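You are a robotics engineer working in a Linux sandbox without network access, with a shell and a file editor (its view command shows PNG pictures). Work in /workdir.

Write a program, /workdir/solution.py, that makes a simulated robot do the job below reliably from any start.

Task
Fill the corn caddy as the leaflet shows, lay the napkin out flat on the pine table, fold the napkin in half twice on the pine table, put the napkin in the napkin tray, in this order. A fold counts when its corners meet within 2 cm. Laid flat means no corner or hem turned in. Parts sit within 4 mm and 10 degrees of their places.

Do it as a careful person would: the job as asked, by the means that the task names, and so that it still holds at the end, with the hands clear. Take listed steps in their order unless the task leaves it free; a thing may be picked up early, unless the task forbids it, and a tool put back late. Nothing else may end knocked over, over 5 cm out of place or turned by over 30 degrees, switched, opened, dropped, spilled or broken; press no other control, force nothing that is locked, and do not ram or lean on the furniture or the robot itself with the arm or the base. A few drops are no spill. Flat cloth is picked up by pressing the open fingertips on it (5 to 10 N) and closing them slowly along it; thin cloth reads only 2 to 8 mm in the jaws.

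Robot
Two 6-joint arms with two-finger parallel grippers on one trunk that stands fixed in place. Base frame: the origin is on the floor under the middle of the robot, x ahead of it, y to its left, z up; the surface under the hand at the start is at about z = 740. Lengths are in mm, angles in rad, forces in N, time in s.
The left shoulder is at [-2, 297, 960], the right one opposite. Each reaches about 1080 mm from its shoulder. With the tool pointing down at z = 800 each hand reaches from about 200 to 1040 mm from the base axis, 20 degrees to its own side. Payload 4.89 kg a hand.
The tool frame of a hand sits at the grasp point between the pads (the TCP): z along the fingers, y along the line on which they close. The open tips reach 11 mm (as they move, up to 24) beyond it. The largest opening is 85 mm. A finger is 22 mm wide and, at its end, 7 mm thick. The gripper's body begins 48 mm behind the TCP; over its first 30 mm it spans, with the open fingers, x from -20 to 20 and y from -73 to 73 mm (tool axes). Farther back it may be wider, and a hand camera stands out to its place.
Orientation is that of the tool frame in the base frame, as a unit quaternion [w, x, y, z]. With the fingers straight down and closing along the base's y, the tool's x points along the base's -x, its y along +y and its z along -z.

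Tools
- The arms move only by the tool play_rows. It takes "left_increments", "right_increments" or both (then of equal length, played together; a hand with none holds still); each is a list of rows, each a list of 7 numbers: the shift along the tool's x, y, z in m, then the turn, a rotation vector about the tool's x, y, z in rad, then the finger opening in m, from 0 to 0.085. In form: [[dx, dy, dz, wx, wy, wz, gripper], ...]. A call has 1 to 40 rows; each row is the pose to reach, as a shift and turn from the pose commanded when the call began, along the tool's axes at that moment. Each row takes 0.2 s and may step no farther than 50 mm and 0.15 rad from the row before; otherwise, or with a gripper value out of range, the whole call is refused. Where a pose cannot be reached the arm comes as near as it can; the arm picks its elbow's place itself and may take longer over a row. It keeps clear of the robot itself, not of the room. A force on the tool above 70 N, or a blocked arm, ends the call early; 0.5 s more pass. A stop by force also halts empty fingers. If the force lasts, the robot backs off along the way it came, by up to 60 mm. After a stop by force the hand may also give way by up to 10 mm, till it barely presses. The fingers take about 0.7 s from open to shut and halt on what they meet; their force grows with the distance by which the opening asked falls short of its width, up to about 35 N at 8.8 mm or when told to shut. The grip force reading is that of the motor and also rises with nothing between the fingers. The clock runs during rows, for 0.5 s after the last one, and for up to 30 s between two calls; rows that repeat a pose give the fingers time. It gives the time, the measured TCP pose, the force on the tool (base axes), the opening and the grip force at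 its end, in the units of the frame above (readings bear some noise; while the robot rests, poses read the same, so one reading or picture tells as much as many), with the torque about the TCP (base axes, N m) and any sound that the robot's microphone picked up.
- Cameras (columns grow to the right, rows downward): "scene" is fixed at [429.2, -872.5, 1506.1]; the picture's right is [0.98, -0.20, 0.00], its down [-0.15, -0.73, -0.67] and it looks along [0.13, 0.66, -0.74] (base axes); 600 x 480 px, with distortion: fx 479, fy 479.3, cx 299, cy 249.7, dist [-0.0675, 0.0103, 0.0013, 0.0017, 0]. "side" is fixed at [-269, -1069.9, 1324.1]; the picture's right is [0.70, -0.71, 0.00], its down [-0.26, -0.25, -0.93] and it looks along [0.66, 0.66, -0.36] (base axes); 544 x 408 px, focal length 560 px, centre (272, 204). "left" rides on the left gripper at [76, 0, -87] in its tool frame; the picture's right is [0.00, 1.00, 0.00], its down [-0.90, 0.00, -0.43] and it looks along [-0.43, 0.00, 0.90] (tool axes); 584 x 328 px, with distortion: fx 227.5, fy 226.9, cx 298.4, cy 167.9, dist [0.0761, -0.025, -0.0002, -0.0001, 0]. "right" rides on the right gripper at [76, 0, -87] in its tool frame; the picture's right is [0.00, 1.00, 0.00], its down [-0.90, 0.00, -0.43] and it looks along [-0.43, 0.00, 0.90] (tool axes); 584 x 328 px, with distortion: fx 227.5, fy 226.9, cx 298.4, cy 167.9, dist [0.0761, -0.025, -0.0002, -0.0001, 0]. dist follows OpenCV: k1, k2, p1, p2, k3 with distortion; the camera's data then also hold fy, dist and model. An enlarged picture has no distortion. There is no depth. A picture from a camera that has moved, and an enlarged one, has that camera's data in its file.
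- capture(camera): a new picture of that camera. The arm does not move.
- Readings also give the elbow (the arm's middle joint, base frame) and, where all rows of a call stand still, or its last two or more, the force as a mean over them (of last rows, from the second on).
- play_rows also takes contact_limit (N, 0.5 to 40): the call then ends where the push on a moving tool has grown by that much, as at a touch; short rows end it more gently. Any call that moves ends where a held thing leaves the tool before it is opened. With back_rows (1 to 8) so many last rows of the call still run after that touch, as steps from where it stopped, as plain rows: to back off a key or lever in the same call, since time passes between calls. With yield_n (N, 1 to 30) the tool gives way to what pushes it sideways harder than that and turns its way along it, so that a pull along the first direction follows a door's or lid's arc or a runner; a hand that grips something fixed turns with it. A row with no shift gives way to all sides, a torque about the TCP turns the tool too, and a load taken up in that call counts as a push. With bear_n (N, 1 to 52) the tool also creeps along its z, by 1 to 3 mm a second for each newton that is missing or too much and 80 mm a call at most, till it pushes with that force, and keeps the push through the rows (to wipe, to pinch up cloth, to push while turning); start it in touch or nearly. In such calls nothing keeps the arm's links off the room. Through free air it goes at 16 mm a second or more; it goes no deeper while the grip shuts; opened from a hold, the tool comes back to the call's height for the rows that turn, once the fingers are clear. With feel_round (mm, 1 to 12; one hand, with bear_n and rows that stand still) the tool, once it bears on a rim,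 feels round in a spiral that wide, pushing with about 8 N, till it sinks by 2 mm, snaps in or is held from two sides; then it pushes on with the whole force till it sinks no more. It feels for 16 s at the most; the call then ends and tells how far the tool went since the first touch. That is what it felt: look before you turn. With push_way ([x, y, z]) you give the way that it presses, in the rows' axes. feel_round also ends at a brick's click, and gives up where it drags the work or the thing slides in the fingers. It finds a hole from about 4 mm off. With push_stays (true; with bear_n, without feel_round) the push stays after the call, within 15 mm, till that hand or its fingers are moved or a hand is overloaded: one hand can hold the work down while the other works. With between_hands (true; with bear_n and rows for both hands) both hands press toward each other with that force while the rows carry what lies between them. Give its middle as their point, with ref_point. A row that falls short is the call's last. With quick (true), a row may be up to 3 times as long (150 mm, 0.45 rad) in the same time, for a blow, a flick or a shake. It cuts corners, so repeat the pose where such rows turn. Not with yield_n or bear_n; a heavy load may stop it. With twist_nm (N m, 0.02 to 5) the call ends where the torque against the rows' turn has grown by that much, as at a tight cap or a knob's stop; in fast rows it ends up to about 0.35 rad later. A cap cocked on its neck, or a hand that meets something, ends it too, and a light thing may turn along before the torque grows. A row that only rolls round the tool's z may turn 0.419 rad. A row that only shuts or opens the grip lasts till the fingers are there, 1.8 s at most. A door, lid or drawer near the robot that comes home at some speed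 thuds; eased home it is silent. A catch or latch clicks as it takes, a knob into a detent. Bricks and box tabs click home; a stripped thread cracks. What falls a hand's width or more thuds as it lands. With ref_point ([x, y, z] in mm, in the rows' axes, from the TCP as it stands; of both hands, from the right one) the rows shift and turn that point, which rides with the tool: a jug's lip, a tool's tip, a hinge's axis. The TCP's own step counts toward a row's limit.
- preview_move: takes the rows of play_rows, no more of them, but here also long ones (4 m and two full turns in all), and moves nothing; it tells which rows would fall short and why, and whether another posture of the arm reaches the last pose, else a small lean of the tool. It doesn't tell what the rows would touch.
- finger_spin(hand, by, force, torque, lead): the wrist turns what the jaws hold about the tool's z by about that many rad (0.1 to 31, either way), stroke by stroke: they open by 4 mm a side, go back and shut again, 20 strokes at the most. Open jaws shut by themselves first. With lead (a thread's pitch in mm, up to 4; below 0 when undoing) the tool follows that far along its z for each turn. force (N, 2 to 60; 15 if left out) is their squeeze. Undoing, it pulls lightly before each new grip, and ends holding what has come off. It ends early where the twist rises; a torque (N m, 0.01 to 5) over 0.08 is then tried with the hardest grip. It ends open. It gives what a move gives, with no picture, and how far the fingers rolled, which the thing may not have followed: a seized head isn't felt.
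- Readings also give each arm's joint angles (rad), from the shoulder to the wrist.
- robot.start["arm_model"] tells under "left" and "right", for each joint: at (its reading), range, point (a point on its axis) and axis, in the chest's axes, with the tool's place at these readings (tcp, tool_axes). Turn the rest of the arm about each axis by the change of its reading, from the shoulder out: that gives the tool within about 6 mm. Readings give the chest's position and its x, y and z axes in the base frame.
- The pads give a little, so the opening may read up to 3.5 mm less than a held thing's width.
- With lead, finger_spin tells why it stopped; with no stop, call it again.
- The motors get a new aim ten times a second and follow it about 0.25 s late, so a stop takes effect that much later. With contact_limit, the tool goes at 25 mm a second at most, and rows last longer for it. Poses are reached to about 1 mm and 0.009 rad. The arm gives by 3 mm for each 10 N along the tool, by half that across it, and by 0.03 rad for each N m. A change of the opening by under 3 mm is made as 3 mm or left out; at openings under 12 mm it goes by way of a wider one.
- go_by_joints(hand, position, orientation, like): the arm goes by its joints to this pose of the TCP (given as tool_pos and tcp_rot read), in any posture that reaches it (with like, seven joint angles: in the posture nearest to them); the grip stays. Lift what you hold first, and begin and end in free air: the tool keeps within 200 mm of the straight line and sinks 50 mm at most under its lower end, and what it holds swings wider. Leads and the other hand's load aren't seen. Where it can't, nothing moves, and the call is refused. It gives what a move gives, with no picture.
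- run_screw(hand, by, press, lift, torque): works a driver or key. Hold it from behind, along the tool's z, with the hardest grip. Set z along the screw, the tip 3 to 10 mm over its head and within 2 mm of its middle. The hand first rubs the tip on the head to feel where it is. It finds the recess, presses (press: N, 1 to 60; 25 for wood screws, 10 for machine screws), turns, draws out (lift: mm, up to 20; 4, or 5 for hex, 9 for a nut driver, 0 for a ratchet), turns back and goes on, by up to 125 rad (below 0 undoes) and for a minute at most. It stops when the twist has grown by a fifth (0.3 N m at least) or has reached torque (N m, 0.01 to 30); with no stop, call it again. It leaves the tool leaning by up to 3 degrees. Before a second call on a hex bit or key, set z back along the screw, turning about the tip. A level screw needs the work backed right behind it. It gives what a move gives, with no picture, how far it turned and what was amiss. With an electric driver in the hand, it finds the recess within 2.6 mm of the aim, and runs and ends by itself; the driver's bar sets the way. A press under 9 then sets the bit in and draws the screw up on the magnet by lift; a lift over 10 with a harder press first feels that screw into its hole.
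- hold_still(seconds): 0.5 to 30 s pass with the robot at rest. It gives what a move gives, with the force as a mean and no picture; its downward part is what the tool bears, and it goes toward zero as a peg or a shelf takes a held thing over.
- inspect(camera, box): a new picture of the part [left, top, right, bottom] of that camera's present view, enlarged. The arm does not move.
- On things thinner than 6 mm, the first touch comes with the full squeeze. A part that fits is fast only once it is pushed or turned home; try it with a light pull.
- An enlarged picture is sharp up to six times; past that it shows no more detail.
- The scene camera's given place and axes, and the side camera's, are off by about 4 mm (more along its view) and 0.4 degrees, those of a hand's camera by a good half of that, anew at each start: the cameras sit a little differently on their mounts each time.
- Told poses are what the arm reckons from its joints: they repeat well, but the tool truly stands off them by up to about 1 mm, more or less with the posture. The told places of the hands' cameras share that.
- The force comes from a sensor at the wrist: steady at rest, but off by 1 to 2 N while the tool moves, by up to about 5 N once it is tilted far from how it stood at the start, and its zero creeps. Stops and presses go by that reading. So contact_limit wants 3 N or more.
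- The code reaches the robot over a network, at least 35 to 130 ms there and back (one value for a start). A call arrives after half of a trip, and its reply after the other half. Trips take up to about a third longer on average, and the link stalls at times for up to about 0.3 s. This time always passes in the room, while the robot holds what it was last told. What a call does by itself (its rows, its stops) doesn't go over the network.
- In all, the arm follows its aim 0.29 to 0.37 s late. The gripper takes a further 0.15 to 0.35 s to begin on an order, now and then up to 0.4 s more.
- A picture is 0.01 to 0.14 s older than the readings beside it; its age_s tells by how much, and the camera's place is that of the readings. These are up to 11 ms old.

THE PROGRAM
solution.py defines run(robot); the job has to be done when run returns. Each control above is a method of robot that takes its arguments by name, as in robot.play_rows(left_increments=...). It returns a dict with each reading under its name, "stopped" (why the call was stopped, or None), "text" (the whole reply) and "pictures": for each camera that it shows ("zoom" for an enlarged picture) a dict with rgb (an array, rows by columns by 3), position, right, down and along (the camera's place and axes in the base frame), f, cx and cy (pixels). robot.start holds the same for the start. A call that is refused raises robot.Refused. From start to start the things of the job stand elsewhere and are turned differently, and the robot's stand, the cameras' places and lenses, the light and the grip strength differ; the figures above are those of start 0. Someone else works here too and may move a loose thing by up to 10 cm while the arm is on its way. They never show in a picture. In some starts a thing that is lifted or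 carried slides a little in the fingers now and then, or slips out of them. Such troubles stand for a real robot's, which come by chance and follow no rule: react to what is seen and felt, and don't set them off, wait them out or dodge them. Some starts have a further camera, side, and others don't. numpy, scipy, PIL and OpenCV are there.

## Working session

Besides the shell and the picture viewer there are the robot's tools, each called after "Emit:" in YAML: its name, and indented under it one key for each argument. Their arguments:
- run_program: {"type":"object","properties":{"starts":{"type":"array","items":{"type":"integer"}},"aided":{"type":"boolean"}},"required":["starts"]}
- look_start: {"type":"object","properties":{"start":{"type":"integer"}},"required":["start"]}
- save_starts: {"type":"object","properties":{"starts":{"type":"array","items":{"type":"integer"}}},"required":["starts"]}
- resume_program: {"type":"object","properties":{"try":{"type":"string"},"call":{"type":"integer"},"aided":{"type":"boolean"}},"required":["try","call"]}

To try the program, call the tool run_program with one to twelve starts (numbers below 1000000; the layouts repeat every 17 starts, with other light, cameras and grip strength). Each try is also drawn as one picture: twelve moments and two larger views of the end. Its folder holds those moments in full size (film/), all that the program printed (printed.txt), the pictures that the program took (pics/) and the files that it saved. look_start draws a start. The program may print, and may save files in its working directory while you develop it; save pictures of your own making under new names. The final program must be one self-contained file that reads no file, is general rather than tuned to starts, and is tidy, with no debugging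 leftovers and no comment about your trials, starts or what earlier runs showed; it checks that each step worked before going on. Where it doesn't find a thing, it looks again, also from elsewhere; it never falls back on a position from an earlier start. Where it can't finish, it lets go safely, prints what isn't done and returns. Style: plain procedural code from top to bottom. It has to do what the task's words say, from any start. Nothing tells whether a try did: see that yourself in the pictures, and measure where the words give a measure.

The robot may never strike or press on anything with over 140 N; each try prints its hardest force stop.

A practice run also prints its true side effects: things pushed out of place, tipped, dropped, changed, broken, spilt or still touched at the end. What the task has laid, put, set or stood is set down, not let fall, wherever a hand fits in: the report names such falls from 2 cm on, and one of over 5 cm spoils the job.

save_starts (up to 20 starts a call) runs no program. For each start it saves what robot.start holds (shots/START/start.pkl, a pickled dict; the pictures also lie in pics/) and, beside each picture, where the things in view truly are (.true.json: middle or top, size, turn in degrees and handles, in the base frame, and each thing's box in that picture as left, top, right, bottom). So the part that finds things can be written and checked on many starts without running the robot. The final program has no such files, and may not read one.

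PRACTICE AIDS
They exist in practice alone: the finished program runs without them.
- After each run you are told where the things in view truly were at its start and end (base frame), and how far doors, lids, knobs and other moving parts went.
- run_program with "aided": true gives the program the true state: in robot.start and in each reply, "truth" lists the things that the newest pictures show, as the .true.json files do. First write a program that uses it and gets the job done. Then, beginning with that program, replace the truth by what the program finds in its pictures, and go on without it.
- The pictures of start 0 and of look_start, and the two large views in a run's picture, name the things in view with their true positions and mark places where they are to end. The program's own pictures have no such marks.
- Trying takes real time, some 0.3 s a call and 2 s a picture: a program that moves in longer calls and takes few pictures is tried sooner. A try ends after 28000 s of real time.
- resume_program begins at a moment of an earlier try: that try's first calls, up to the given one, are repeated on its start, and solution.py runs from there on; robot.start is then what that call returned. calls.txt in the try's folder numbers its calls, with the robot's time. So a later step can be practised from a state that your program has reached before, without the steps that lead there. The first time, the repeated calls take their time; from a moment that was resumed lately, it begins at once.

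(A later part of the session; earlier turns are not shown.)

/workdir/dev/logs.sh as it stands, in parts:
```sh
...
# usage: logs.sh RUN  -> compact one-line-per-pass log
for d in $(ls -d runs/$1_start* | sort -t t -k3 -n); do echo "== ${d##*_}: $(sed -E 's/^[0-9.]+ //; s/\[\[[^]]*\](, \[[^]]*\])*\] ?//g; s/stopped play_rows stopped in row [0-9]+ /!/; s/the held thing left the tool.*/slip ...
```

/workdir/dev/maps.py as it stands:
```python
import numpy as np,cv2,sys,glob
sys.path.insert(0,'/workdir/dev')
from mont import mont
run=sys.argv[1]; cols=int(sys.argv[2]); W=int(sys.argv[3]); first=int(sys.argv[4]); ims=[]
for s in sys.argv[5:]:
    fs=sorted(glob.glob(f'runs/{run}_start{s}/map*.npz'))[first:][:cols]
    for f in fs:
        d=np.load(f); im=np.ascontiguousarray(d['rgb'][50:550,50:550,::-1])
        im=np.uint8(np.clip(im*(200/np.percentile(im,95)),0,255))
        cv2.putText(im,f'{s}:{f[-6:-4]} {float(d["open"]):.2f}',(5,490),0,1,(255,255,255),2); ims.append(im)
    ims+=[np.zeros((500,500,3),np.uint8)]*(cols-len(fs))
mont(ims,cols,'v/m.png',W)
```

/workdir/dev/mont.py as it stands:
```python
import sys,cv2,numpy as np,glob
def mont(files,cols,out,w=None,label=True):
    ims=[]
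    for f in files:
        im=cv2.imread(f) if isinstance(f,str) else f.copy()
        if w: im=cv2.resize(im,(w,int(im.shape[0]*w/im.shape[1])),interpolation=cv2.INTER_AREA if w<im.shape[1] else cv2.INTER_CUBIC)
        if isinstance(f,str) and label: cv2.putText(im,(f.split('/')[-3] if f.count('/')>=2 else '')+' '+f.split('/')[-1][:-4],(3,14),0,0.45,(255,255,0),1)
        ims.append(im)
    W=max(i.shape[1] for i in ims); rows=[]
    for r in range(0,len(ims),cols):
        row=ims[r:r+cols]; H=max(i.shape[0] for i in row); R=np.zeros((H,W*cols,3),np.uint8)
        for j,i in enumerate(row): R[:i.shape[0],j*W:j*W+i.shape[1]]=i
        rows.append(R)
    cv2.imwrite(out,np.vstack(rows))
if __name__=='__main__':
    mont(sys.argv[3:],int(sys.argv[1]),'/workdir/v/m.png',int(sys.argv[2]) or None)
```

Emit:
run_program:
  starts: [0,2,3,6,7,8,10,11,12,13,14,16]
  aided: true

```text
start 0: the program ran to its end; ended at 181 s after 67 calls; force stops 0; side effects: none; picture: runs/025_start0/film.png
truly, at the start (base frame, mm): corn caddy middle [457.0, -394.0, 756.0], turned -80.0 degrees; salt shaker middle [637.0, -401.0, 784.0], turned -165.0 degrees; chili shaker middle [744.0, -370.0, 772.0], turned 136.0 degrees; lavender shaker middle [703.0, -433.0, 784.0], turned -21.0 degrees; butter cup middle [595.0, -543.0, 760.0], turned -45.0 degrees; butter cup lid middle [684.0, -265.0, 764.0], turned 136.0 degrees; corn holder middle [783.0, -440.0, 749.0], turned 35.0 degrees; corn holder middle [624.0, -292.0, 761.0], turned 129.0 degrees; napkin middle [598.0, -34.0, 761.0], its own corners [[598.0, -128.0, 741.0], [509.0, -51.0, 741.0], [674.0, 66.0, 742.0], [656.0, -24.0, 777.0]], 22% lying open; pine table top [748.0, -240.0, 740.0], turned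 90.0 degrees; napkin tray top [516.0, 309.0, 746.0], turned -96.0 degrees; seasoning board middle [643.0, -370.0, 758.0], turned -90.0 degrees; napkin tray middle [516.0, 309.0, 755.0], turned -96.0 degrees
truly, at the end (base frame, mm): corn caddy middle [457.0, -394.0, 756.0], turned -80.0 degrees; salt shaker middle [637.0, -401.0, 784.0], turned -165.0 degrees; chili shaker middle [744.0, -370.0, 772.0], turned 136.0 degrees; lavender shaker middle [703.0, -433.0, 784.0], turned -21.0 degrees; butter cup middle [595.0, -543.0, 760.0], turned -45.0 degrees; butter cup lid middle [684.0, -265.0, 764.0], turned 136.0 degrees; corn holder middle [783.0, -440.0, 749.0], turned 35.0 degrees; corn holder middle [624.0, -292.0, 761.0], turned 129.0 degrees; napkin middle [522.0, 309.0, 750.0], its own corners [[611.0, 384.0, 750.0], [610.0, 390.0, 751.0], [624.0, 373.0, 749.0], [574.0, 382.0, 750.0]], 25% lying open; pine table top [748.0, -240.0, 740.0], turned 90.0 degrees; napkin tray top [516.0, 309.0, 746.0], turned -96.0 degrees; seasoning board middle [643.0, -370.0, 758.0], turned -90.0 degrees; napkin tray middle [516.0, 309.0, 755.0], turned -96.0 degrees; caddy leaflet middle [983.0, -308.0, 873.0], turned -92.0 degrees

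start 2: the program ran to its end; ended at 105 s after 44 calls; force stops 0; side effects: none; picture: runs/025_start2/film.png
truly, at the start (base frame, mm): corn caddy middle [462.0, -391.0, 756.0], turned -82.0 degrees; salt shaker middle [621.0, -593.0, 772.0], turned 46.0 degrees; chili shaker middle [593.0, -480.0, 784.0], turned 62.0 degrees; lavender shaker middle [707.0, -560.0, 772.0], turned 18.0 degrees; butter cup middle [605.0, -403.0, 772.0], turned 66.0 degrees; butter cup lid middle [683.0, -328.0, 764.0], turned -88.0 degrees; corn holder middle [699.0, -492.0, 761.0], turned 121.0 degrees; corn holder middle [553.0, -552.0, 749.0], turned -88.0 degrees; napkin middle [646.0, -129.0, 761.0], its own corners [[636.0, -254.0, 741.0], [584.0, -163.0, 741.0], [700.0, -27.0, 742.0], [650.0, -105.0, 784.0]], 22% lying open; pine table top [748.0, -290.0, 740.0], turned 90.0 degrees; napkin tray top [514.0, 229.0, 746.0], turned -94.0 degrees; seasoning board middle [643.0, -420.0, 758.0], turned -90.0 degrees; napkin tray middle [514.0, 229.0, 755.0], turned -94.0 degrees
truly, at the end (base frame, mm): corn caddy middle [462.0, -391.0, 756.0], turned -82.0 degrees; salt shaker middle [621.0, -593.0, 772.0], turned 46.0 degrees; chili shaker middle [593.0, -480.0, 784.0], turned 62.0 degrees; lavender shaker middle [707.0, -560.0, 772.0], turned 18.0 degrees; butter cup middle [605.0, -403.0, 772.0], turned 66.0 degrees; butter cup lid middle [683.0, -328.0, 764.0], turned -88.0 degrees; corn holder middle [699.0, -492.0, 761.0], turned 121.0 degrees; corn holder middle [553.0, -552.0, 749.0], turned -88.0 degrees; napkin middle [584.0, -105.0, 742.0], its own corners [[717.0, -270.0, 760.0], [433.0, -274.0, 753.0], [420.0, 70.0, 741.0], [707.0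, 68.0, 749.0]], 81% lying open; pine table top [748.0, -290.0, 740.0], turned 90.0 degrees; napkin tray top [514.0, 229.0, 746.0], turned -94.0 degrees; napkin tray middle [514.0, 229.0, 755.0], turned -94.0 degrees

start 3: the program ran to its end; ended at 112 s after 44 calls; force stops 0; side effects: none; picture: runs/025_start3/film.png
truly, at the start (base frame, mm): corn caddy middle [456.0, -397.0, 756.0], turned -91.0 degrees; salt shaker middle [674.0, -576.0, 757.0], turned 177.0 degrees; chili shaker middle [750.0, -474.0, 772.0], turned -11.0 degrees; lavender shaker middle [596.0, -561.0, 772.0], turned 15.0 degrees; butter cup middle [702.0, -383.0, 772.0], turned 4.0 degrees; butter cup lid middle [598.0, -371.0, 764.0], turned -93.0 degrees; corn holder middle [666.0, -323.0, 761.0], turned 38.0 degrees; corn holder middle [633.0, -320.0, 761.0], turned -23.0 degrees; napkin middle [586.0, -90.0, 761.0], its own corners [[578.0, -178.0, 741.0], [508.0, -97.0, 741.0], [652.0, 10.0, 741.0], [605.0, -73.0, 793.0]], 22% lying open; pine table top [748.0, -290.0, 740.0], turned 90.0 degrees; napkin tray top [521.0, 263.0, 746.0], turned -92.0 degrees; napkin tray middle [521.0, 263.0, 755.0], turned -92.0 degrees; seasoning board middle [632.0, -408.0, 758.0], turned -93.0 degrees
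truly, at the end (base frame, mm): corn caddy middle [456.0, -397.0, 756.0], turned -91.0 degrees; salt shaker middle [674.0, -576.0, 757.0], turned 177.0 degrees; chili shaker middle [750.0, -474.0, 772.0], turned -11.0 degrees; lavender shaker middle [596.0, -561.0, 772.0], turned 15.0 degrees; butter cup middle [702.0, -383.0, 772.0], turned 4.0 degrees; butter cup lid middle [598.0, -371.0, 764.0], turned -93.0 degrees; corn holder middle [666.0, -323.0, 761.0], turned 38.0 degrees; corn holder middle [633.0, -320.0, 761.0], turned -23.0 degrees; napkin middle [670.0, -82.0, 742.0], its own corners [[772.0, 104.0, 741.0], [781.0, -237.0, 753.0], [521.0, -267.0, 741.0], [512.0, 81.0, 741.0]], 74% lying open; pine table top [748.0, -290.0, 740.0], turned 90.0 degrees; napkin tray top [521.0, 263.0, 746.0], turned -92.0 degrees; napkin tray middle [521.0, 263.0, 755.0], turned -92.0 degrees

start 6: the program ran to its end; ended at 120 s after 47 calls; force stops 0; side effects: none; picture: runs/025_start6/film.png
truly, at the start (base frame, mm): corn caddy middle [451.0, -397.0, 756.0], turned -90.0 degrees; salt shaker middle [656.0, -258.0, 784.0], turned -19.0 degrees; chili shaker middle [723.0, -317.0, 772.0], turned 26.0 degrees; lavender shaker middle [750.0, -404.0, 772.0], turned -144.0 degrees; butter cup middle [662.0, -544.0, 760.0], turned 94.0 degrees; butter cup lid middle [593.0, -319.0, 764.0], turned -93.0 degrees; corn holder middle [586.0, -385.0, 761.0], turned 107.0 degrees; corn holder middle [671.0, -318.0, 761.0], turned -155.0 degrees; napkin middle [597.0, -68.0, 762.0], its own corners [[567.0, -167.0, 741.0], [513.0, -74.0, 741.0], [678.0, -2.0, 745.0], [604.0, -77.0, 802.0]], 22% lying open; pine table top [748.0, -240.0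, 740.0], turned 90.0 degrees; napkin tray top [507.0, 288.0, 746.0], turned -81.0 degrees; seasoning board middle [628.0, -357.0, 758.0], turned -93.0 degrees; napkin tray middle [507.0, 288.0, 755.0], turned -81.0 degrees
truly, at the end (base frame, mm): corn caddy middle [451.0, -397.0, 756.0], turned -90.0 degrees; salt shaker middle [656.0, -258.0, 784.0], turned -19.0 degrees; chili shaker middle [723.0, -317.0, 772.0], turned 26.0 degrees; lavender shaker middle [750.0, -404.0, 772.0], turned -144.0 degrees; butter cup middle [662.0, -544.0, 760.0], turned 94.0 degrees; butter cup lid middle [593.0, -319.0, 764.0], turned -93.0 degrees; corn holder middle [586.0, -385.0, 761.0], turned 107.0 degrees; corn holder middle [671.0, -318.0, 761.0], turned -155.0 degrees; napkin middle [462.0, -51.0, 748.0], its own corners [[473.0, -171.0, 741.0], [388.0, 76.0, 752.0], [642.0, 60.0, 741.0], [482.0, -254.0, 741.0]], 52% lying open; pine table top [748.0, -240.0, 740.0], turned 90.0 degrees; napkin tray top [507.0, 288.0, 746.0], turned -81.0 degrees; napkin tray middle [507.0, 288.0, 755.0], turned -81.0 degrees

start 7: the program ran to its end; ended at 101 s after 42 calls; force stops 0; side effects: none; picture: runs/025_start7/film.png
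truly, at the start (base frame, mm): corn caddy middle [497.0, -351.0, 756.0], turned -95.0 degrees; salt shaker middle [735.0, -291.0, 784.0], turned -165.0 degrees; chili shaker middle [582.0, -479.0, 757.0], turned -91.0 degrees; lavender shaker middle [813.0, -413.0, 772.0], turned -62.0 degrees; butter cup middle [657.0, -406.0, 772.0], turned -90.0 degrees; butter cup lid middle [657.0, -334.0, 764.0], turned -90.0 degrees; corn holder middle [685.0, -537.0, 749.0], turned 82.0 degrees; corn holder middle [787.0, -295.0, 749.0], turned -23.0 degrees; napkin middle [669.0, -66.0, 761.0], its own corners [[677.0, -168.0, 741.0], [585.0, -100.0, 741.0], [731.0, 40.0, 741.0], [752.0, -67.0, 747.0]], 23% lying open; pine table top [798.0, -240.0, 740.0], turned 90.0 degrees; napkin tray top [552.0, 272.0, 746.0], turned -95.0 degrees; napkin tray middle [552.0, 272.0, 755.0], turned -95.0 degrees; seasoning board middle [693.0, -370.0, 758.0], turned -90.0 degrees
truly, at the end (base frame, mm): corn caddy middle [497.0, -351.0, 756.0], turned -96.0 degrees; salt shaker middle [735.0, -291.0, 784.0], turned -165.0 degrees; chili shaker middle [582.0, -479.0, 757.0], turned -91.0 degrees; lavender shaker middle [813.0, -413.0, 772.0], turned -62.0 degrees; butter cup middle [657.0, -406.0, 772.0], turned -90.0 degrees; butter cup lid middle [657.0, -334.0, 764.0], turned -90.0 degrees; corn holder middle [685.0, -537.0, 749.0], turned 82.0 degrees; corn holder middle [787.0, -295.0, 749.0], turned -23.0 degrees; napkin middle [677.0, -50.0, 743.0], its own corners [[782.0, -225.0, 741.0], [519.0, -222.0, 754.0], [510.0, 123.0, 748.0], [837.0, 106.0, 741.0]], 85% lying open; pine table top [798.0, -240.0, 740.0], turned 90.0 degrees; napkin tray top [552.0, 272.0, 746.0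], turned -95.0 degrees; napkin tray middle [552.0, 272.0, 755.0], turned -95.0 degrees

start 8: the program ran to its end; ended at 118 s after 46 calls; force stops 0; side effects: none; picture: runs/025_start8/film.png
truly, at the start (base frame, mm): corn caddy middle [472.0, -400.0, 756.0], turned -92.0 degrees; salt shaker middle [608.0, -372.0, 784.0], turned -64.0 degrees; chili shaker middle [602.0, -594.0, 757.0], turned -179.0 degrees; lavender shaker middle [754.0, -399.0, 772.0], turned 116.0 degrees; butter cup middle [607.0, -456.0, 772.0], turned -90.0 degrees; butter cup lid middle [719.0, -579.0, 752.0], turned 63.0 degrees; corn holder middle [667.0, -368.0, 761.0], turned 153.0 degrees; corn holder middle [744.0, -470.0, 749.0], turned 127.0 degrees; napkin middle [567.0, -50.0, 760.0], its own corners [[557.0, -134.0, 741.0], [492.0, -54.0, 741.0], [646.0, 49.0, 742.0], [585.0, -38.0, 793.0]], 23% lying open; pine table top [748.0, -290.0, 740.0], turned 90.0 degrees; napkin tray top [535.0, 238.0, 746.0], turned -67.0 degrees; seasoning board middle [643.0, -420.0, 758.0], turned -90.0 degrees; napkin tray middle [535.0, 238.0, 755.0], turned -67.0 degrees
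truly, at the end (base frame, mm): corn caddy middle [472.0, -400.0, 756.0], turned -92.0 degrees; salt shaker middle [608.0, -372.0, 784.0], turned -64.0 degrees; chili shaker middle [602.0, -594.0, 757.0], turned -179.0 degrees; lavender shaker middle [754.0, -399.0, 772.0], turned 116.0 degrees; butter cup middle [607.0, -456.0, 772.0], turned -90.0 degrees; butter cup lid middle [719.0, -579.0, 752.0], turned 63.0 degrees; corn holder middle [667.0, -368.0, 761.0], turned 153.0 degrees; corn holder middle [744.0, -470.0, 749.0], turned 127.0 degrees; napkin middle [469.0, -118.0, 743.0], its own corners [[368.0, 74.0, 742.0], [638.0, 38.0, 742.0], [606.0, -301.0, 747.0], [350.0, -266.0, 743.0]], 74% lying open; pine table top [748.0, -290.0, 740.0], turned 90.0 degrees; napkin tray top [535.0, 238.0, 746.0], turned -67.0 degrees; napkin tray middle [535.0, 238.0, 755.0], turned -67.0 degrees

start 10: the program ran to its end; ended at 118 s after 44 calls; force stops 0; side effects: none; picture: runs/025_start10/film.png
truly, at the start (base frame, mm): corn caddy middle [369.0, -424.0, 756.0], turned -89.0 degrees; salt shaker middle [605.0, -366.0, 784.0], turned 150.0 degrees; chili shaker middle [678.0, -463.0, 772.0], turned -117.0 degrees; lavender shaker middle [599.0, -581.0, 757.0], turned 6.0 degrees; butter cup middle [552.0, -458.0, 772.0], turned 149.0 degrees; butter cup lid middle [502.0, -385.0, 764.0], turned -84.0 degrees; corn holder middle [462.0, -602.0, 749.0], turned 146.0 degrees; corn holder middle [563.0, -562.0, 749.0], turned 127.0 degrees; napkin middle [580.0, -84.0, 763.0], its own corners [[577.0, -181.0, 741.0], [503.0, -107.0, 741.0], [643.0, 3.0, 741.0], [589.0, -79.0, 803.0]], 22% lying open; pine table top [648.0, -290.0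, 740.0], turned 90.0 degrees; napkin tray top [435.0, 234.0, 746.0], turned -71.0 degrees; seasoning board middle [542.0, -417.0, 758.0], turned -84.0 degrees; napkin tray middle [435.0, 234.0, 755.0], turned -71.0 degrees
truly, at the end (base frame, mm): corn caddy middle [369.0, -424.0, 756.0], turned -89.0 degrees; salt shaker middle [605.0, -366.0, 784.0], turned 150.0 degrees; chili shaker middle [678.0, -463.0, 772.0], turned -117.0 degrees; lavender shaker middle [599.0, -581.0, 757.0], turned 6.0 degrees; butter cup middle [552.0, -458.0, 772.0], turned 149.0 degrees; butter cup lid middle [502.0, -385.0, 764.0], turned -84.0 degrees; corn holder middle [462.0, -602.0, 749.0], turned 146.0 degrees; corn holder middle [563.0, -562.0, 749.0], turned 127.0 degrees; napkin middle [564.0, -95.0, 747.0], its own corners [[665.0, -285.0, 741.0], [426.0, -225.0, 747.0], [448.0, 100.0, 741.0], [686.0, 49.0, 741.0]], 67% lying open; pine table top [648.0, -290.0, 740.0], turned 90.0 degrees; napkin tray top [435.0, 234.0, 746.0], turned -71.0 degrees; napkin tray middle [435.0, 234.0, 755.0], turned -71.0 degrees

start 11: the program ran to its end; ended at 99 s after 35 calls; force stops 0; side effects: none; picture: runs/025_start11/film.png
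truly, at the start (base frame, mm): corn caddy middle [318.0, -331.0, 756.0], turned -94.0 degrees; salt shaker middle [531.0, -254.0, 784.0], turned -120.0 degrees; chili shaker middle [612.0, -430.0, 757.0], turned 89.0 degrees; lavender shaker middle [621.0, -239.0, 772.0], turned -121.0 degrees; butter cup middle [464.0, -509.0, 760.0], turned 149.0 degrees; butter cup lid middle [447.0, -366.0, 764.0], turned -73.0 degrees; corn holder middle [664.0, -298.0, 749.0], turned 21.0 degrees; corn holder middle [520.0, -413.0, 761.0], turned -135.0 degrees; napkin middle [439.0, 38.0, 761.0], its own corners [[450.0, -60.0, 741.0], [362.0, 9.0, 741.0], [498.0, 124.0, 741.0], [488.0, 30.0, 796.0]], 24% lying open; pine table top [598.0, -190.0, 740.0], turned 90.0 degrees; napkin tray top [349.0, 335.0, 746.0], turned -83.0 degrees; seasoning board middle [491.0, -327.0, 758.0], turned -92.0 degrees; caddy leaflet middle [808.0, -222.0, 873.0], turned -86.0 degrees; blue t-shirt middle [588.0, -816.0, 768.0], its own corners (two of the hem, then the upper outer ends) [[525.0, -798.0, 742.0], [554.0, -885.0, 742.0], [584.0, -912.0, 741.0], [544.0, -733.0, 741.0]], the middle of its top edge [688.0, -837.0, 742.0], 20% lying open
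truly, at the end (base frame, mm): corn caddy middle [272.0, -353.0, 756.0], turned -95.0 degrees; salt shaker middle [531.0, -254.0, 784.0], turned -120.0 degrees; chili shaker middle [612.0, -430.0, 757.0], turned 89.0 degrees; lavender shaker middle [621.0, -239.0, 772.0], turned -121.0 degrees; butter cup middle [464.0, -509.0, 760.0], turned 149.0 degrees; butter cup lid middle [447.0, -366.0, 764.0], turned -73.0 degrees; corn holder middle [664.0, -298.0, 749.0], turned 21.0 degrees; corn holder middle [520.0, -413.0, 761.0], turned -135.0 degrees; napkin middle [282.0, -8.0, 742.0], its own corners [[410.0, -187.0, 744.0], [227.0, -181.0, 746.0], [203.0, 159.0, 741.0], [407.0, 166.0, 741.0]], 60% lying open; pine table top [598.0, -190.0, 740.0], turned 90.0 degrees; napkin tray top [349.0, 335.0, 746.0], turned -83.0 degrees; napkin tray middle [349.0, 335.0, 755.0], turned -83.0 degrees

start 12: the program ran to its end; ended at 120 s after 47 calls; force stops 0; side effects: none; picture: runs/025_start12/film.png
truly, at the start (base frame, mm): corn caddy middle [443.0, -436.0, 756.0], turned -91.0 degrees; salt shaker middle [755.0, -520.0, 772.0], turned -110.0 degrees; chili shaker middle [747.0, -326.0, 772.0], turned -155.0 degrees; lavender shaker middle [649.0, -314.0, 784.0], turned 10.0 degrees; butter cup middle [673.0, -515.0, 772.0], turned 60.0 degrees; butter cup lid middle [759.0, -394.0, 752.0], turned -75.0 degrees; corn holder middle [549.0, -490.0, 749.0], turned -2.0 degrees; corn holder middle [703.0, -448.0, 761.0], turned 104.0 degrees; napkin middle [639.0, -51.0, 761.0], its own corners [[621.0, -141.0, 741.0], [557.0, -45.0, 741.0], [719.0, 14.0, 741.0], [663.0, -45.0, 782.0]], 22% lying open; pine table top [748.0, -290.0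, 740.0], turned 90.0 degrees; napkin tray top [537.0, 252.0, 746.0], turned -90.0 degrees; seasoning board middle [643.0, -420.0, 758.0], turned -90.0 degrees; napkin tray middle [537.0, 252.0, 755.0], turned -90.0 degrees
truly, at the end (base frame, mm): corn caddy middle [443.0, -436.0, 756.0], turned -91.0 degrees; salt shaker middle [755.0, -520.0, 772.0], turned -110.0 degrees; chili shaker middle [747.0, -326.0, 772.0], turned -155.0 degrees; lavender shaker middle [649.0, -314.0, 784.0], turned 10.0 degrees; butter cup middle [673.0, -515.0, 772.0], turned 60.0 degrees; butter cup lid middle [759.0, -394.0, 752.0], turned -75.0 degrees; corn holder middle [549.0, -490.0, 749.0], turned -2.0 degrees; corn holder middle [703.0, -448.0, 761.0], turned 104.0 degrees; napkin middle [473.0, -92.0, 743.0], its own corners [[595.0, 97.0, 741.0], [604.0, -240.0, 755.0], [380.0, -192.0, 741.0], [355.0, 69.0, 741.0]], 66% lying open; pine table top [748.0, -290.0, 740.0], turned 90.0 degrees; napkin tray top [537.0, 252.0, 746.0], turned -90.0 degrees; napkin tray middle [537.0, 252.0, 755.0], turned -90.0 degrees

start 13: the program ran to its end; ended at 136 s after 48 calls; force stops 0; side effects: none; picture: runs/025_start13/film.png
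truly, at the start (base frame, mm): corn caddy middle [356.0, -407.0, 756.0], turned -84.0 degrees; salt shaker middle [560.0, -371.0, 784.0], turned -120.0 degrees; chili shaker middle [591.0, -501.0, 784.0], turned 148.0 degrees; lavender shaker middle [504.0, -457.0, 784.0], turned 128.0 degrees; butter cup middle [673.0, -355.0, 760.0], turned 153.0 degrees; butter cup lid middle [656.0, -441.0, 752.0], turned -14.0 degrees; corn holder middle [547.0, -555.0, 749.0], turned 71.0 degrees; corn holder middle [485.0, -355.0, 761.0], turned -56.0 degrees; napkin middle [518.0, -53.0, 762.0], its own corners [[496.0, -134.0, 741.0], [435.0, -51.0, 741.0], [605.0, 16.0, 741.0], [528.0, -65.0, 801.0]], 22% lying open; pine table top [648.0, -290.0, 740.0], turned 90.0 degrees; napkin tray top [436.0, 259.0, 746.0], turned -90.0 degrees; seasoning board middle [527.0, -409.0, 758.0], turned -91.0 degrees; napkin tray middle [436.0, 259.0, 755.0], turned -90.0 degrees
truly, at the end (base frame, mm): corn caddy middle [356.0, -407.0, 756.0], turned -84.0 degrees; salt shaker middle [560.0, -371.0, 784.0], turned -120.0 degrees; chili shaker middle [591.0, -501.0, 784.0], turned 148.0 degrees; lavender shaker middle [504.0, -457.0, 784.0], turned 128.0 degrees; butter cup middle [673.0, -355.0, 760.0], turned 153.0 degrees; butter cup lid middle [656.0, -441.0, 752.0], turned -14.0 degrees; corn holder middle [547.0, -555.0, 749.0], turned 71.0 degrees; corn holder middle [485.0, -355.0, 761.0], turned -56.0 degrees; napkin middle [578.0, -82.0, 743.0], its own corners [[444.0, -271.0, 743.0], [428.0, 81.0, 743.0], [660.0, 108.0, 741.0], [684.0, -238.0, 743.0]], 66% lying open; pine table top [648.0, -290.0, 740.0], turned 90.0 degrees; napkin tray top [436.0, 259.0, 746.0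], turned -90.0 degrees; napkin tray middle [436.0, 259.0, 755.0], turned -90.0 degrees

start 14: the program ran to its end; ended at 118 s after 44 calls; force stops 0; side effects: none; picture: runs/025_start14/film.png
truly, at the start (base frame, mm): corn caddy middle [348.0, -305.0, 756.0], turned -85.0 degrees; salt shaker middle [538.0, -462.0, 772.0], turned -68.0 degrees; chili shaker middle [674.0, -233.0, 772.0], turned 150.0 degrees; lavender shaker middle [495.0, -272.0, 784.0], turned 7.0 degrees; butter cup middle [564.0, -353.0, 772.0], turned 122.0 degrees; butter cup lid middle [678.0, -393.0, 752.0], turned 172.0 degrees; corn holder middle [597.0, -267.0, 761.0], turned -16.0 degrees; corn holder middle [460.0, -381.0, 751.0], turned 16.0 degrees; napkin middle [558.0, 48.0, 759.0], its own corners [[532.0, -73.0, 741.0], [474.0, 31.0, 741.0], [631.0, 128.0, 741.0], [570.0, 65.0, 791.0]], 23% lying open; pine table top [648.0, -190.0, 740.0], turned 90.0 degrees; napkin tray top [388.0, 362.0, 746.0], turned -88.0 degrees; seasoning board middle [551.0, -317.0, 758.0], turned -92.0 degrees; caddy leaflet middle [868.0, -239.0, 873.0], turned -90.0 degrees; napkin tray middle [388.0, 362.0, 755.0], turned -88.0 degrees
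truly, at the end (base frame, mm): corn caddy middle [348.0, -305.0, 756.0], turned -85.0 degrees; salt shaker middle [538.0, -462.0, 772.0], turned -68.0 degrees; chili shaker middle [674.0, -233.0, 772.0], turned 150.0 degrees; lavender shaker middle [495.0, -272.0, 784.0], turned 7.0 degrees; butter cup middle [564.0, -353.0, 772.0], turned 122.0 degrees; butter cup lid middle [678.0, -393.0, 752.0], turned 172.0 degrees; corn holder middle [597.0, -267.0, 761.0], turned -16.0 degrees; corn holder middle [460.0, -381.0, 751.0], turned 16.0 degrees; napkin middle [480.0, 39.0, 747.0], its own corners [[400.0, 58.0, 773.0], [402.0, 121.0, 742.0], [416.0, 138.0, 743.0], [396.0, 80.0, 741.0]], 27% lying open; pine table top [648.0, -190.0, 740.0], turned 90.0 degrees; napkin tray top [388.0, 362.0, 746.0], turned -88.0 degrees; napkin tray middle [388.0, 362.0, 755.0], turned -88.0 degrees

start 16: the program ran to its end; ended at 127 s after 50 calls; force stops 0; side effects: none; picture: runs/025_start16/film.png
truly, at the start (base frame, mm): corn caddy middle [394.0, -413.0, 756.0], turned -86.0 degrees; salt shaker middle [685.0, -452.0, 772.0], turned -47.0 degrees; chili shaker middle [535.0, -577.0, 772.0], turned -37.0 degrees; lavender shaker middle [566.0, -461.0, 784.0], turned 82.0 degrees; butter cup middle [720.0, -371.0, 760.0], turned 39.0 degrees; butter cup lid middle [535.0, -362.0, 764.0], turned 133.0 degrees; corn holder middle [627.0, -307.0, 761.0], turned -101.0 degrees; corn holder middle [610.0, -452.0, 761.0], turned -175.0 degrees; napkin middle [498.0, -70.0, 762.0], its own corners [[470.0, -162.0, 741.0], [439.0, -85.0, 741.0], [588.0, -22.0, 742.0], [530.0, -66.0, 787.0]], 22% lying open; pine table top [698.0, -290.0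, 740.0], turned 90.0 degrees; napkin tray top [442.0, 249.0, 746.0], turned -85.0 degrees; seasoning board middle [593.0, -417.0, 758.0], turned -92.0 degrees; napkin tray middle [442.0, 249.0, 755.0], turned -85.0 degrees
truly, at the end (base frame, mm): corn caddy middle [394.0, -413.0, 756.0], turned -86.0 degrees; salt shaker middle [685.0, -452.0, 772.0], turned -47.0 degrees; chili shaker middle [535.0, -577.0, 772.0], turned -37.0 degrees; lavender shaker middle [566.0, -461.0, 784.0], turned 82.0 degrees; butter cup middle [720.0, -371.0, 760.0], turned 39.0 degrees; butter cup lid middle [535.0, -362.0, 764.0], turned 133.0 degrees; corn holder middle [627.0, -307.0, 761.0], turned -101.0 degrees; corn holder middle [610.0, -452.0, 761.0], turned -175.0 degrees; napkin middle [432.0, -87.0, 743.0], its own corners [[373.0, -262.0, 741.0], [357.0, 87.0, 741.0], [563.0, 94.0, 746.0], [572.0, -258.0, 741.0]], 63% lying open; pine table top [698.0, -290.0, 740.0], turned 90.0 degrees; napkin tray top [442.0, 249.0, 746.0], turned -85.0 degrees; napkin tray middle [442.0, 249.0, 755.0], turned -85.0 degrees
```

```bash
cd /workdir; for d in runs/025*; do echo == $d; grep -E "VIEW|pull|FOLD|TRAY|LOST|PASS|stopped" $d/log.txt | cut -c1-150 | sed 's/share //; s/ box.*//; s/^[0-9.]* //; s/VIEW//; s/miss None//; s/np.True_/T/; s/np.False_/F/; s/stopped play_rows stopped in row//; s/the force on.*/F/' | tr '\n' '|'; echo; done | cut -c1-600; python3 dev/maps.py 025 5 280 1 0 2 3 7 8 11 13 16
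```

```text
== runs/025_start0
 1 0.23 open 0.22 |PASS (48, False)| 2 (right hand): F| 2 0.50 open 0.48 |PASS (44, F, 0)| 1 (right hand): F| 3 0.83 open 0.8 |PASS (40, T, 44)| 4 0.92 open 0.9 |pull| 5 1.01 open 0.98 miss 4/11/11/1|FOLD1| 6 0.51 open 0.51 |FOLD2| 7 0.26 open 0.25 |TRAY 0| 8 0.27 open 0.25 |
== runs/025_start10
 1 0.22 open 0.22 |PASS (48, False)| 2 (right hand): F| 2 0.35 open 0.33 |PASS (44, F, 0)| 1 (right hand): F| 3 0.63 open 0.61 |PASS (44, F, 0)| 1 (left hand): F| 4 0.66 open 0.64 |PASS (40, T, 44)| 5 0.70 open 0.67 |
== runs/025_start11
 1 0.24 open 0.24 |PASS (48, False)| 2 (right hand): F| 2 0.47 open 0.45 |PASS (44, F, 0)| 1 (right hand): F| 3 0.76 open 0.74 |PASS (42, F, 66)| 1 (left hand): F| 4 0.60 open 0.6 |
== runs/025_start12
 1 0.23 open 0.22 |PASS (48, False)| 1 (right hand): F| 2 0.56 open 0.54 |PASS (44, F, 0)| 1 (right hand): F| 3 0.70 open 0.67 |PASS (32, T, 25)| 4 0.73 open 0.71 |PASS (40, F, 44)| 2 (right hand): F| 5 0.67 open 0.66 |
== runs/025_start13
 1 0.22 open 0.22 |PASS (48, False)| 1 (left hand): F| 2 0.67 open 0.66 |PASS (44, F, 0)| 1 (left hand): F| 3 0.70 open 0.67 |PASS (40, F, 44)| 1 (left hand): F| 4 0.63 open 0.62 |PASS (42, T, 66)| 5 0.65 open 0.66 |
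== runs/025_start14
 1 0.23 open 0.23 |PASS (48, False)| 5 (left hand): the held thing left the tool; the commanded pose is now the | 2 (left hand): F| 2 0.47 open 0.46 |PASS (44, F, 0)| 1 (right hand): F| 3 0.89 open 0.87 |pull| 4 0.98 open 0.97 miss 2/5/5/6|FOLD1| 5 0.50 open 0.5 |FOLD2| 6 0.27 open 0.27 |
== runs/025_start16
 1 0.23 open 0.22 |PASS (48, False)| 3 (left hand): F| 2 0.68 open 0.67 |PASS (32, F, 25)| 1 (right hand): F| 3 0.70 open 0.7 |PASS (40, T, 44)| 4 0.71 open 0.7 |PASS (42, T, 66)| 5 0.63 open 0.63 |
== runs/025_start2
 1 0.22 open 0.22 |PASS (48, False)| 2 (left hand): F| 2 0.34 open 0.32 |PASS (44, F, 0)| 2 (left hand): F| 3 0.86 open 0.83 |PASS (42, T, 66)| 4 0.71 open 0.68 |PASS (32, T, 25)| 5 0.84 open 0.81 |
== runs/025_start3
 1 0.22 open 0.22 |PASS (48, False)| 2 (right hand): F| 2 0.41 open 0.39 |PASS (44, T, 0)| 4 (right hand): the held thing left the tool; the commanded pose is now the| 3 0.74 open 0.72 |PASS (32, T, 25)| 4 0.86 open 0.85 |PASS (40, T, 44)| 5 0.75 open 0.74 |
== runs/025_start6
 1 0.22 open 0.22 |PASS (48, False)| 1 (left hand): F| 2 0.44 open 0.44 |PASS (44, F, 0)| 1 (left hand): F| 3 0.77 open 0.75 |PASS (40, T, 44)| 4 0.71 open 0.69 |PASS (42, T, 66)| 5 0.53 open 0.52 |
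== runs/025_start7
 1 0.24 open 0.23 |PASS (48, False)| 2 (left hand): F| 2 0.40 open 0.38 |PASS (44, F, 0)| 2 (right hand): F| 3 0.77 open 0.74 |PASS (42, F, 66)| 1 (right hand): F| 4 0.52 open 0.52 |PASS (44, T, 0)| 5 0.88 open 0.85 |
== runs/025_start8
 1 0.23 open 0.23 |PASS (48, False)| 1 (right hand): F| 2 0.55 open 0.54 |PASS (44, F, 0)| 1 (right hand): F| 3 0.69 open 0.67 |PASS (32, F, 25)| 1 (right hand): F| 4 0.77 open 0.75 |PASS (40, F, 44)| 1 (right hand): F| 5 0.75 open 0.74 |
```

View /workdir/v/m.png

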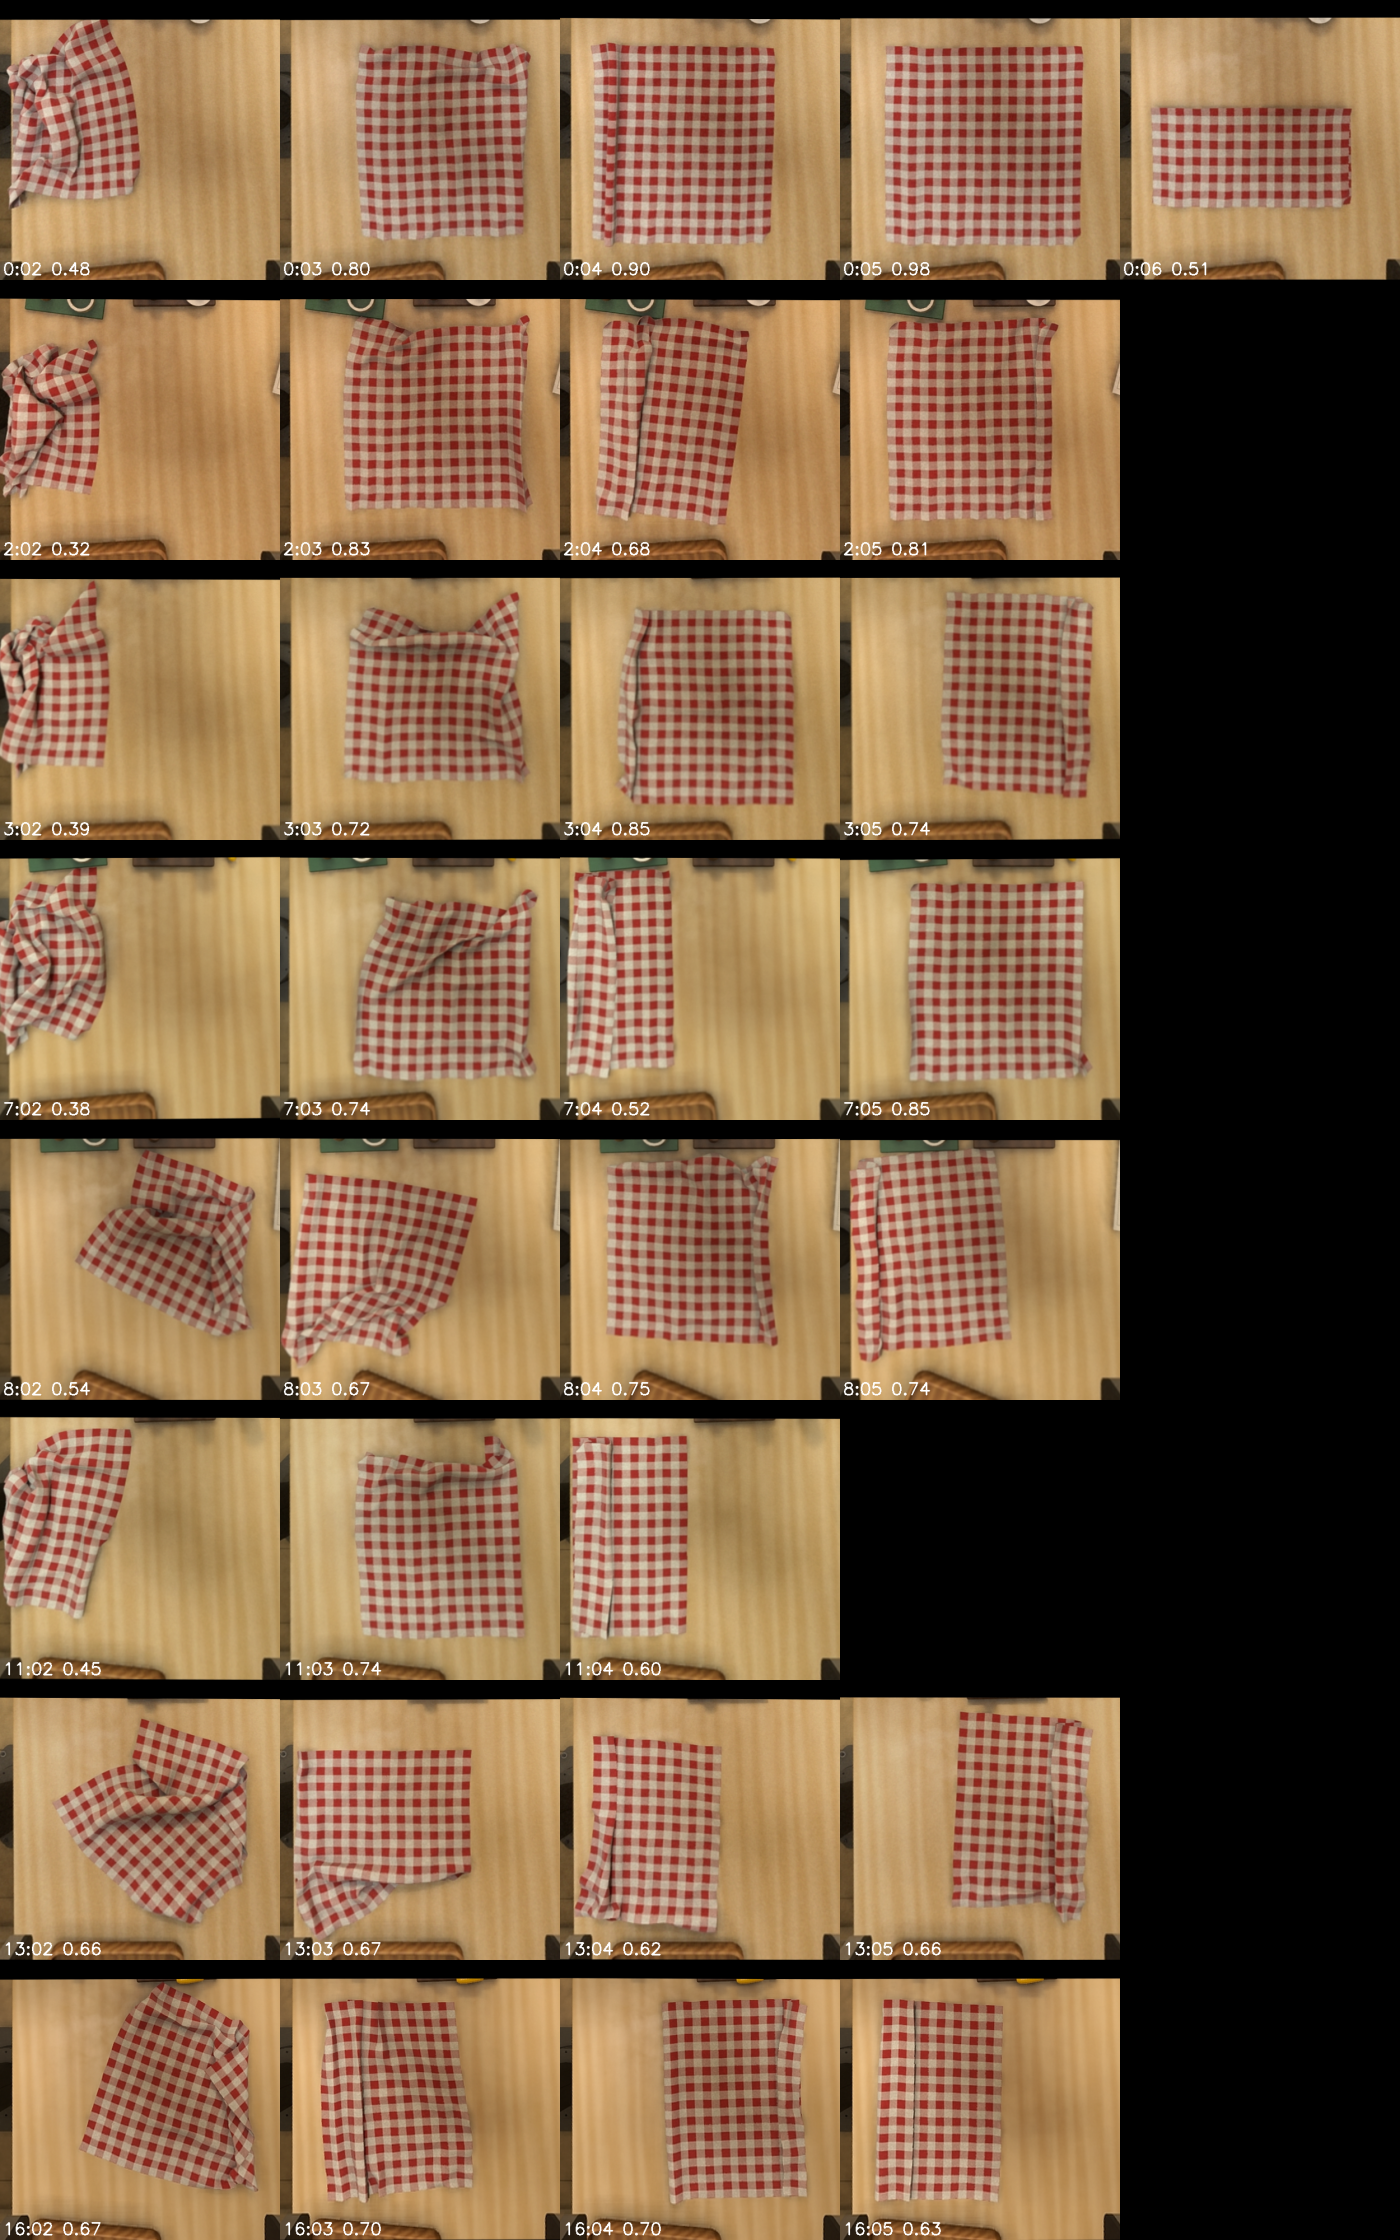

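```bash
cd /workdir && ls runs/025_start0/*.jpg runs/025_start2/*.jpg runs/025_start3/*.jpg runs/025_start14/*.jpg | tr '\n' ' '; python3 dev/mont.py 3 584 runs/025_start0/s03_{a,b,c}.jpg runs/025_start2/s03_{a,b,c}.jpg runs/025_start3/s03_{a,b}.jpg runs/025_start2/s04_b.jpg runs/025_start0/s06_f.jpg runs/025_start14/s05_f.jpg runs/025_start0/s07_t.jpg; tail -n 22 runs/025_start0/log.txt | cut -c1-170; tail -n 14 runs/025_start14/log.txt | cut -c1-170
```

```text
runs/025_start0/hang.jpg runs/025_start0/s03_a.jpg runs/025_start0/s03_b.jpg runs/025_start0/s03_c.jpg runs/025_start0/s06_f.jpg runs/025_start0/s07_t.jpg runs/025_start14/s05_f.jpg runs/025_start2/s03_a.jpg runs/025_start2/s03_b.jpg runs/025_start2/s03_c.jpg runs/025_start2/s04_a.jpg runs/025_start2/s04_b.jpg runs/025_start3/s03_a.jpg runs/025_start3/s03_b.jpg runs/025_start3/s04_a.jpg runs/025_start3/s04_b.jpg runs/025_start3/s04_c.jpg 90.6 VIEW 4 share 0.92 open 0.9 miss None box [355, 322, 348, 315] gaps [326, 303, 346, 334, 470, 455] z [3, 1, 1, 1] real 915
90.6 pull
98.7 VIEW 5 share 1.01 open 0.98 miss 4/11/11/1 box [345, 349, 353, 354] gaps [349, 333, 350, 342, 495, 477] z [1, 4, 1, 1] real 956
98.7 FOLD1
111.5 pinch 42 12 [[430,-28,765],[750,-25,765]] [3.2, 2.0]
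115.0 hang [[411,165,935],[724,166,933]] [2.0, 2.0]
117.5 laid [[407,-80,770],[727,-80,770]] [2.0, 2.0]
122.9 VIEW 6 share 0.51 open 0.51 miss None box [352, 177, 354, 176] gaps [355, 334, 3, 21, 352, 337] z [1, 1, 1, 2] real 1187
122.9 FOLD2
134.2 F [[568,71,769],[567,-81,766]] [41.6, 4.3]
138.0 H [[568,-8,766],[566,-161,766]] [6.4, 4.3]
139.2 up [[566,-10,797],[566,-160,797]] [4.8, 4.1]
142.4 hang [[708,67,940],[709,-77,940]] [4.8, 4.1]
145.8 laid [[463,68,771],[463,-80,770]] [3.2, 4.3]
150.4 VIEW 7 share 0.26 open 0.25 miss None box [179, 172, 181, 185] gaps [8, 13, 16, 24, 13, 22] z [3, 2, 1, 4] real 1543
150.4 TRAY 0
163.0 F [[470,66,773],[476,-79,766]] [42.0, 3.6]
166.8 H [[474,-15,767],[478,-160,766]] [6.4, 3.6]
168.0 up [[478,-16,796],[482,-158,797]] [6.0, 3.2]
172.3 hang True [[644,366,910],[629,228,910]] [3.6, 3.2]
175.6 in True [[470,385,776],[454,244,777]] [3.6, 2.4]
181.1 VIEW 8 share 0.27 open 0.25 miss None box [170, 178, 199, 181] gaps [6, 51, 22, 37, 17, 37] z [10, 11, 9, 10] real 1933
60.6 pull
67.9 VIEW 4 share 0.98 open 0.97 miss 2/5/5/6 box [344, 344, 349, 349] gaps [336, 353, 355, 344, 489, 492] z [1, 3, 1, 1] real 818
67.9 FOLD1
79.3 pinch 42 12 [[283,24,765],[602,-10,766]] [2.0, 4.3]
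82.7 hang [[310,223,936],[626,222,934]] [2.0, 2.0]
85.2 laid [[308,-24,769],[630,-24,769]] [2.0, 2.0]
90.1 VIEW 5 share 0.50 open 0.5 miss None box [175, 351, 173, 352] gaps [8, 4, 354, 352, 355, 351] z [1, 8, 1, 1] real 1046
90.1 FOLD2
102.9 F [[472,132,769],[470,-21,766]] [41.6, 4.3]
106.6 H [[471,51,766],[469,-102,766]] [2.0, 4.3]
107.8 up [[471,49,797],[468,-100,797]] [2.0, 4.3]
111.0 hang [[317,124,939],[319,-20,941]] [2.0, 4.3]
113.6 laid [[563,126,770],[563,-23,770]] [2.0, 4.9]
118.0 VIEW 6 share 0.27 open 0.27 miss None box [192, 190, 181, 170] gaps [70, 61, 22, 39, 87, 41] z [33, 2, 3, 1] real 1474
```

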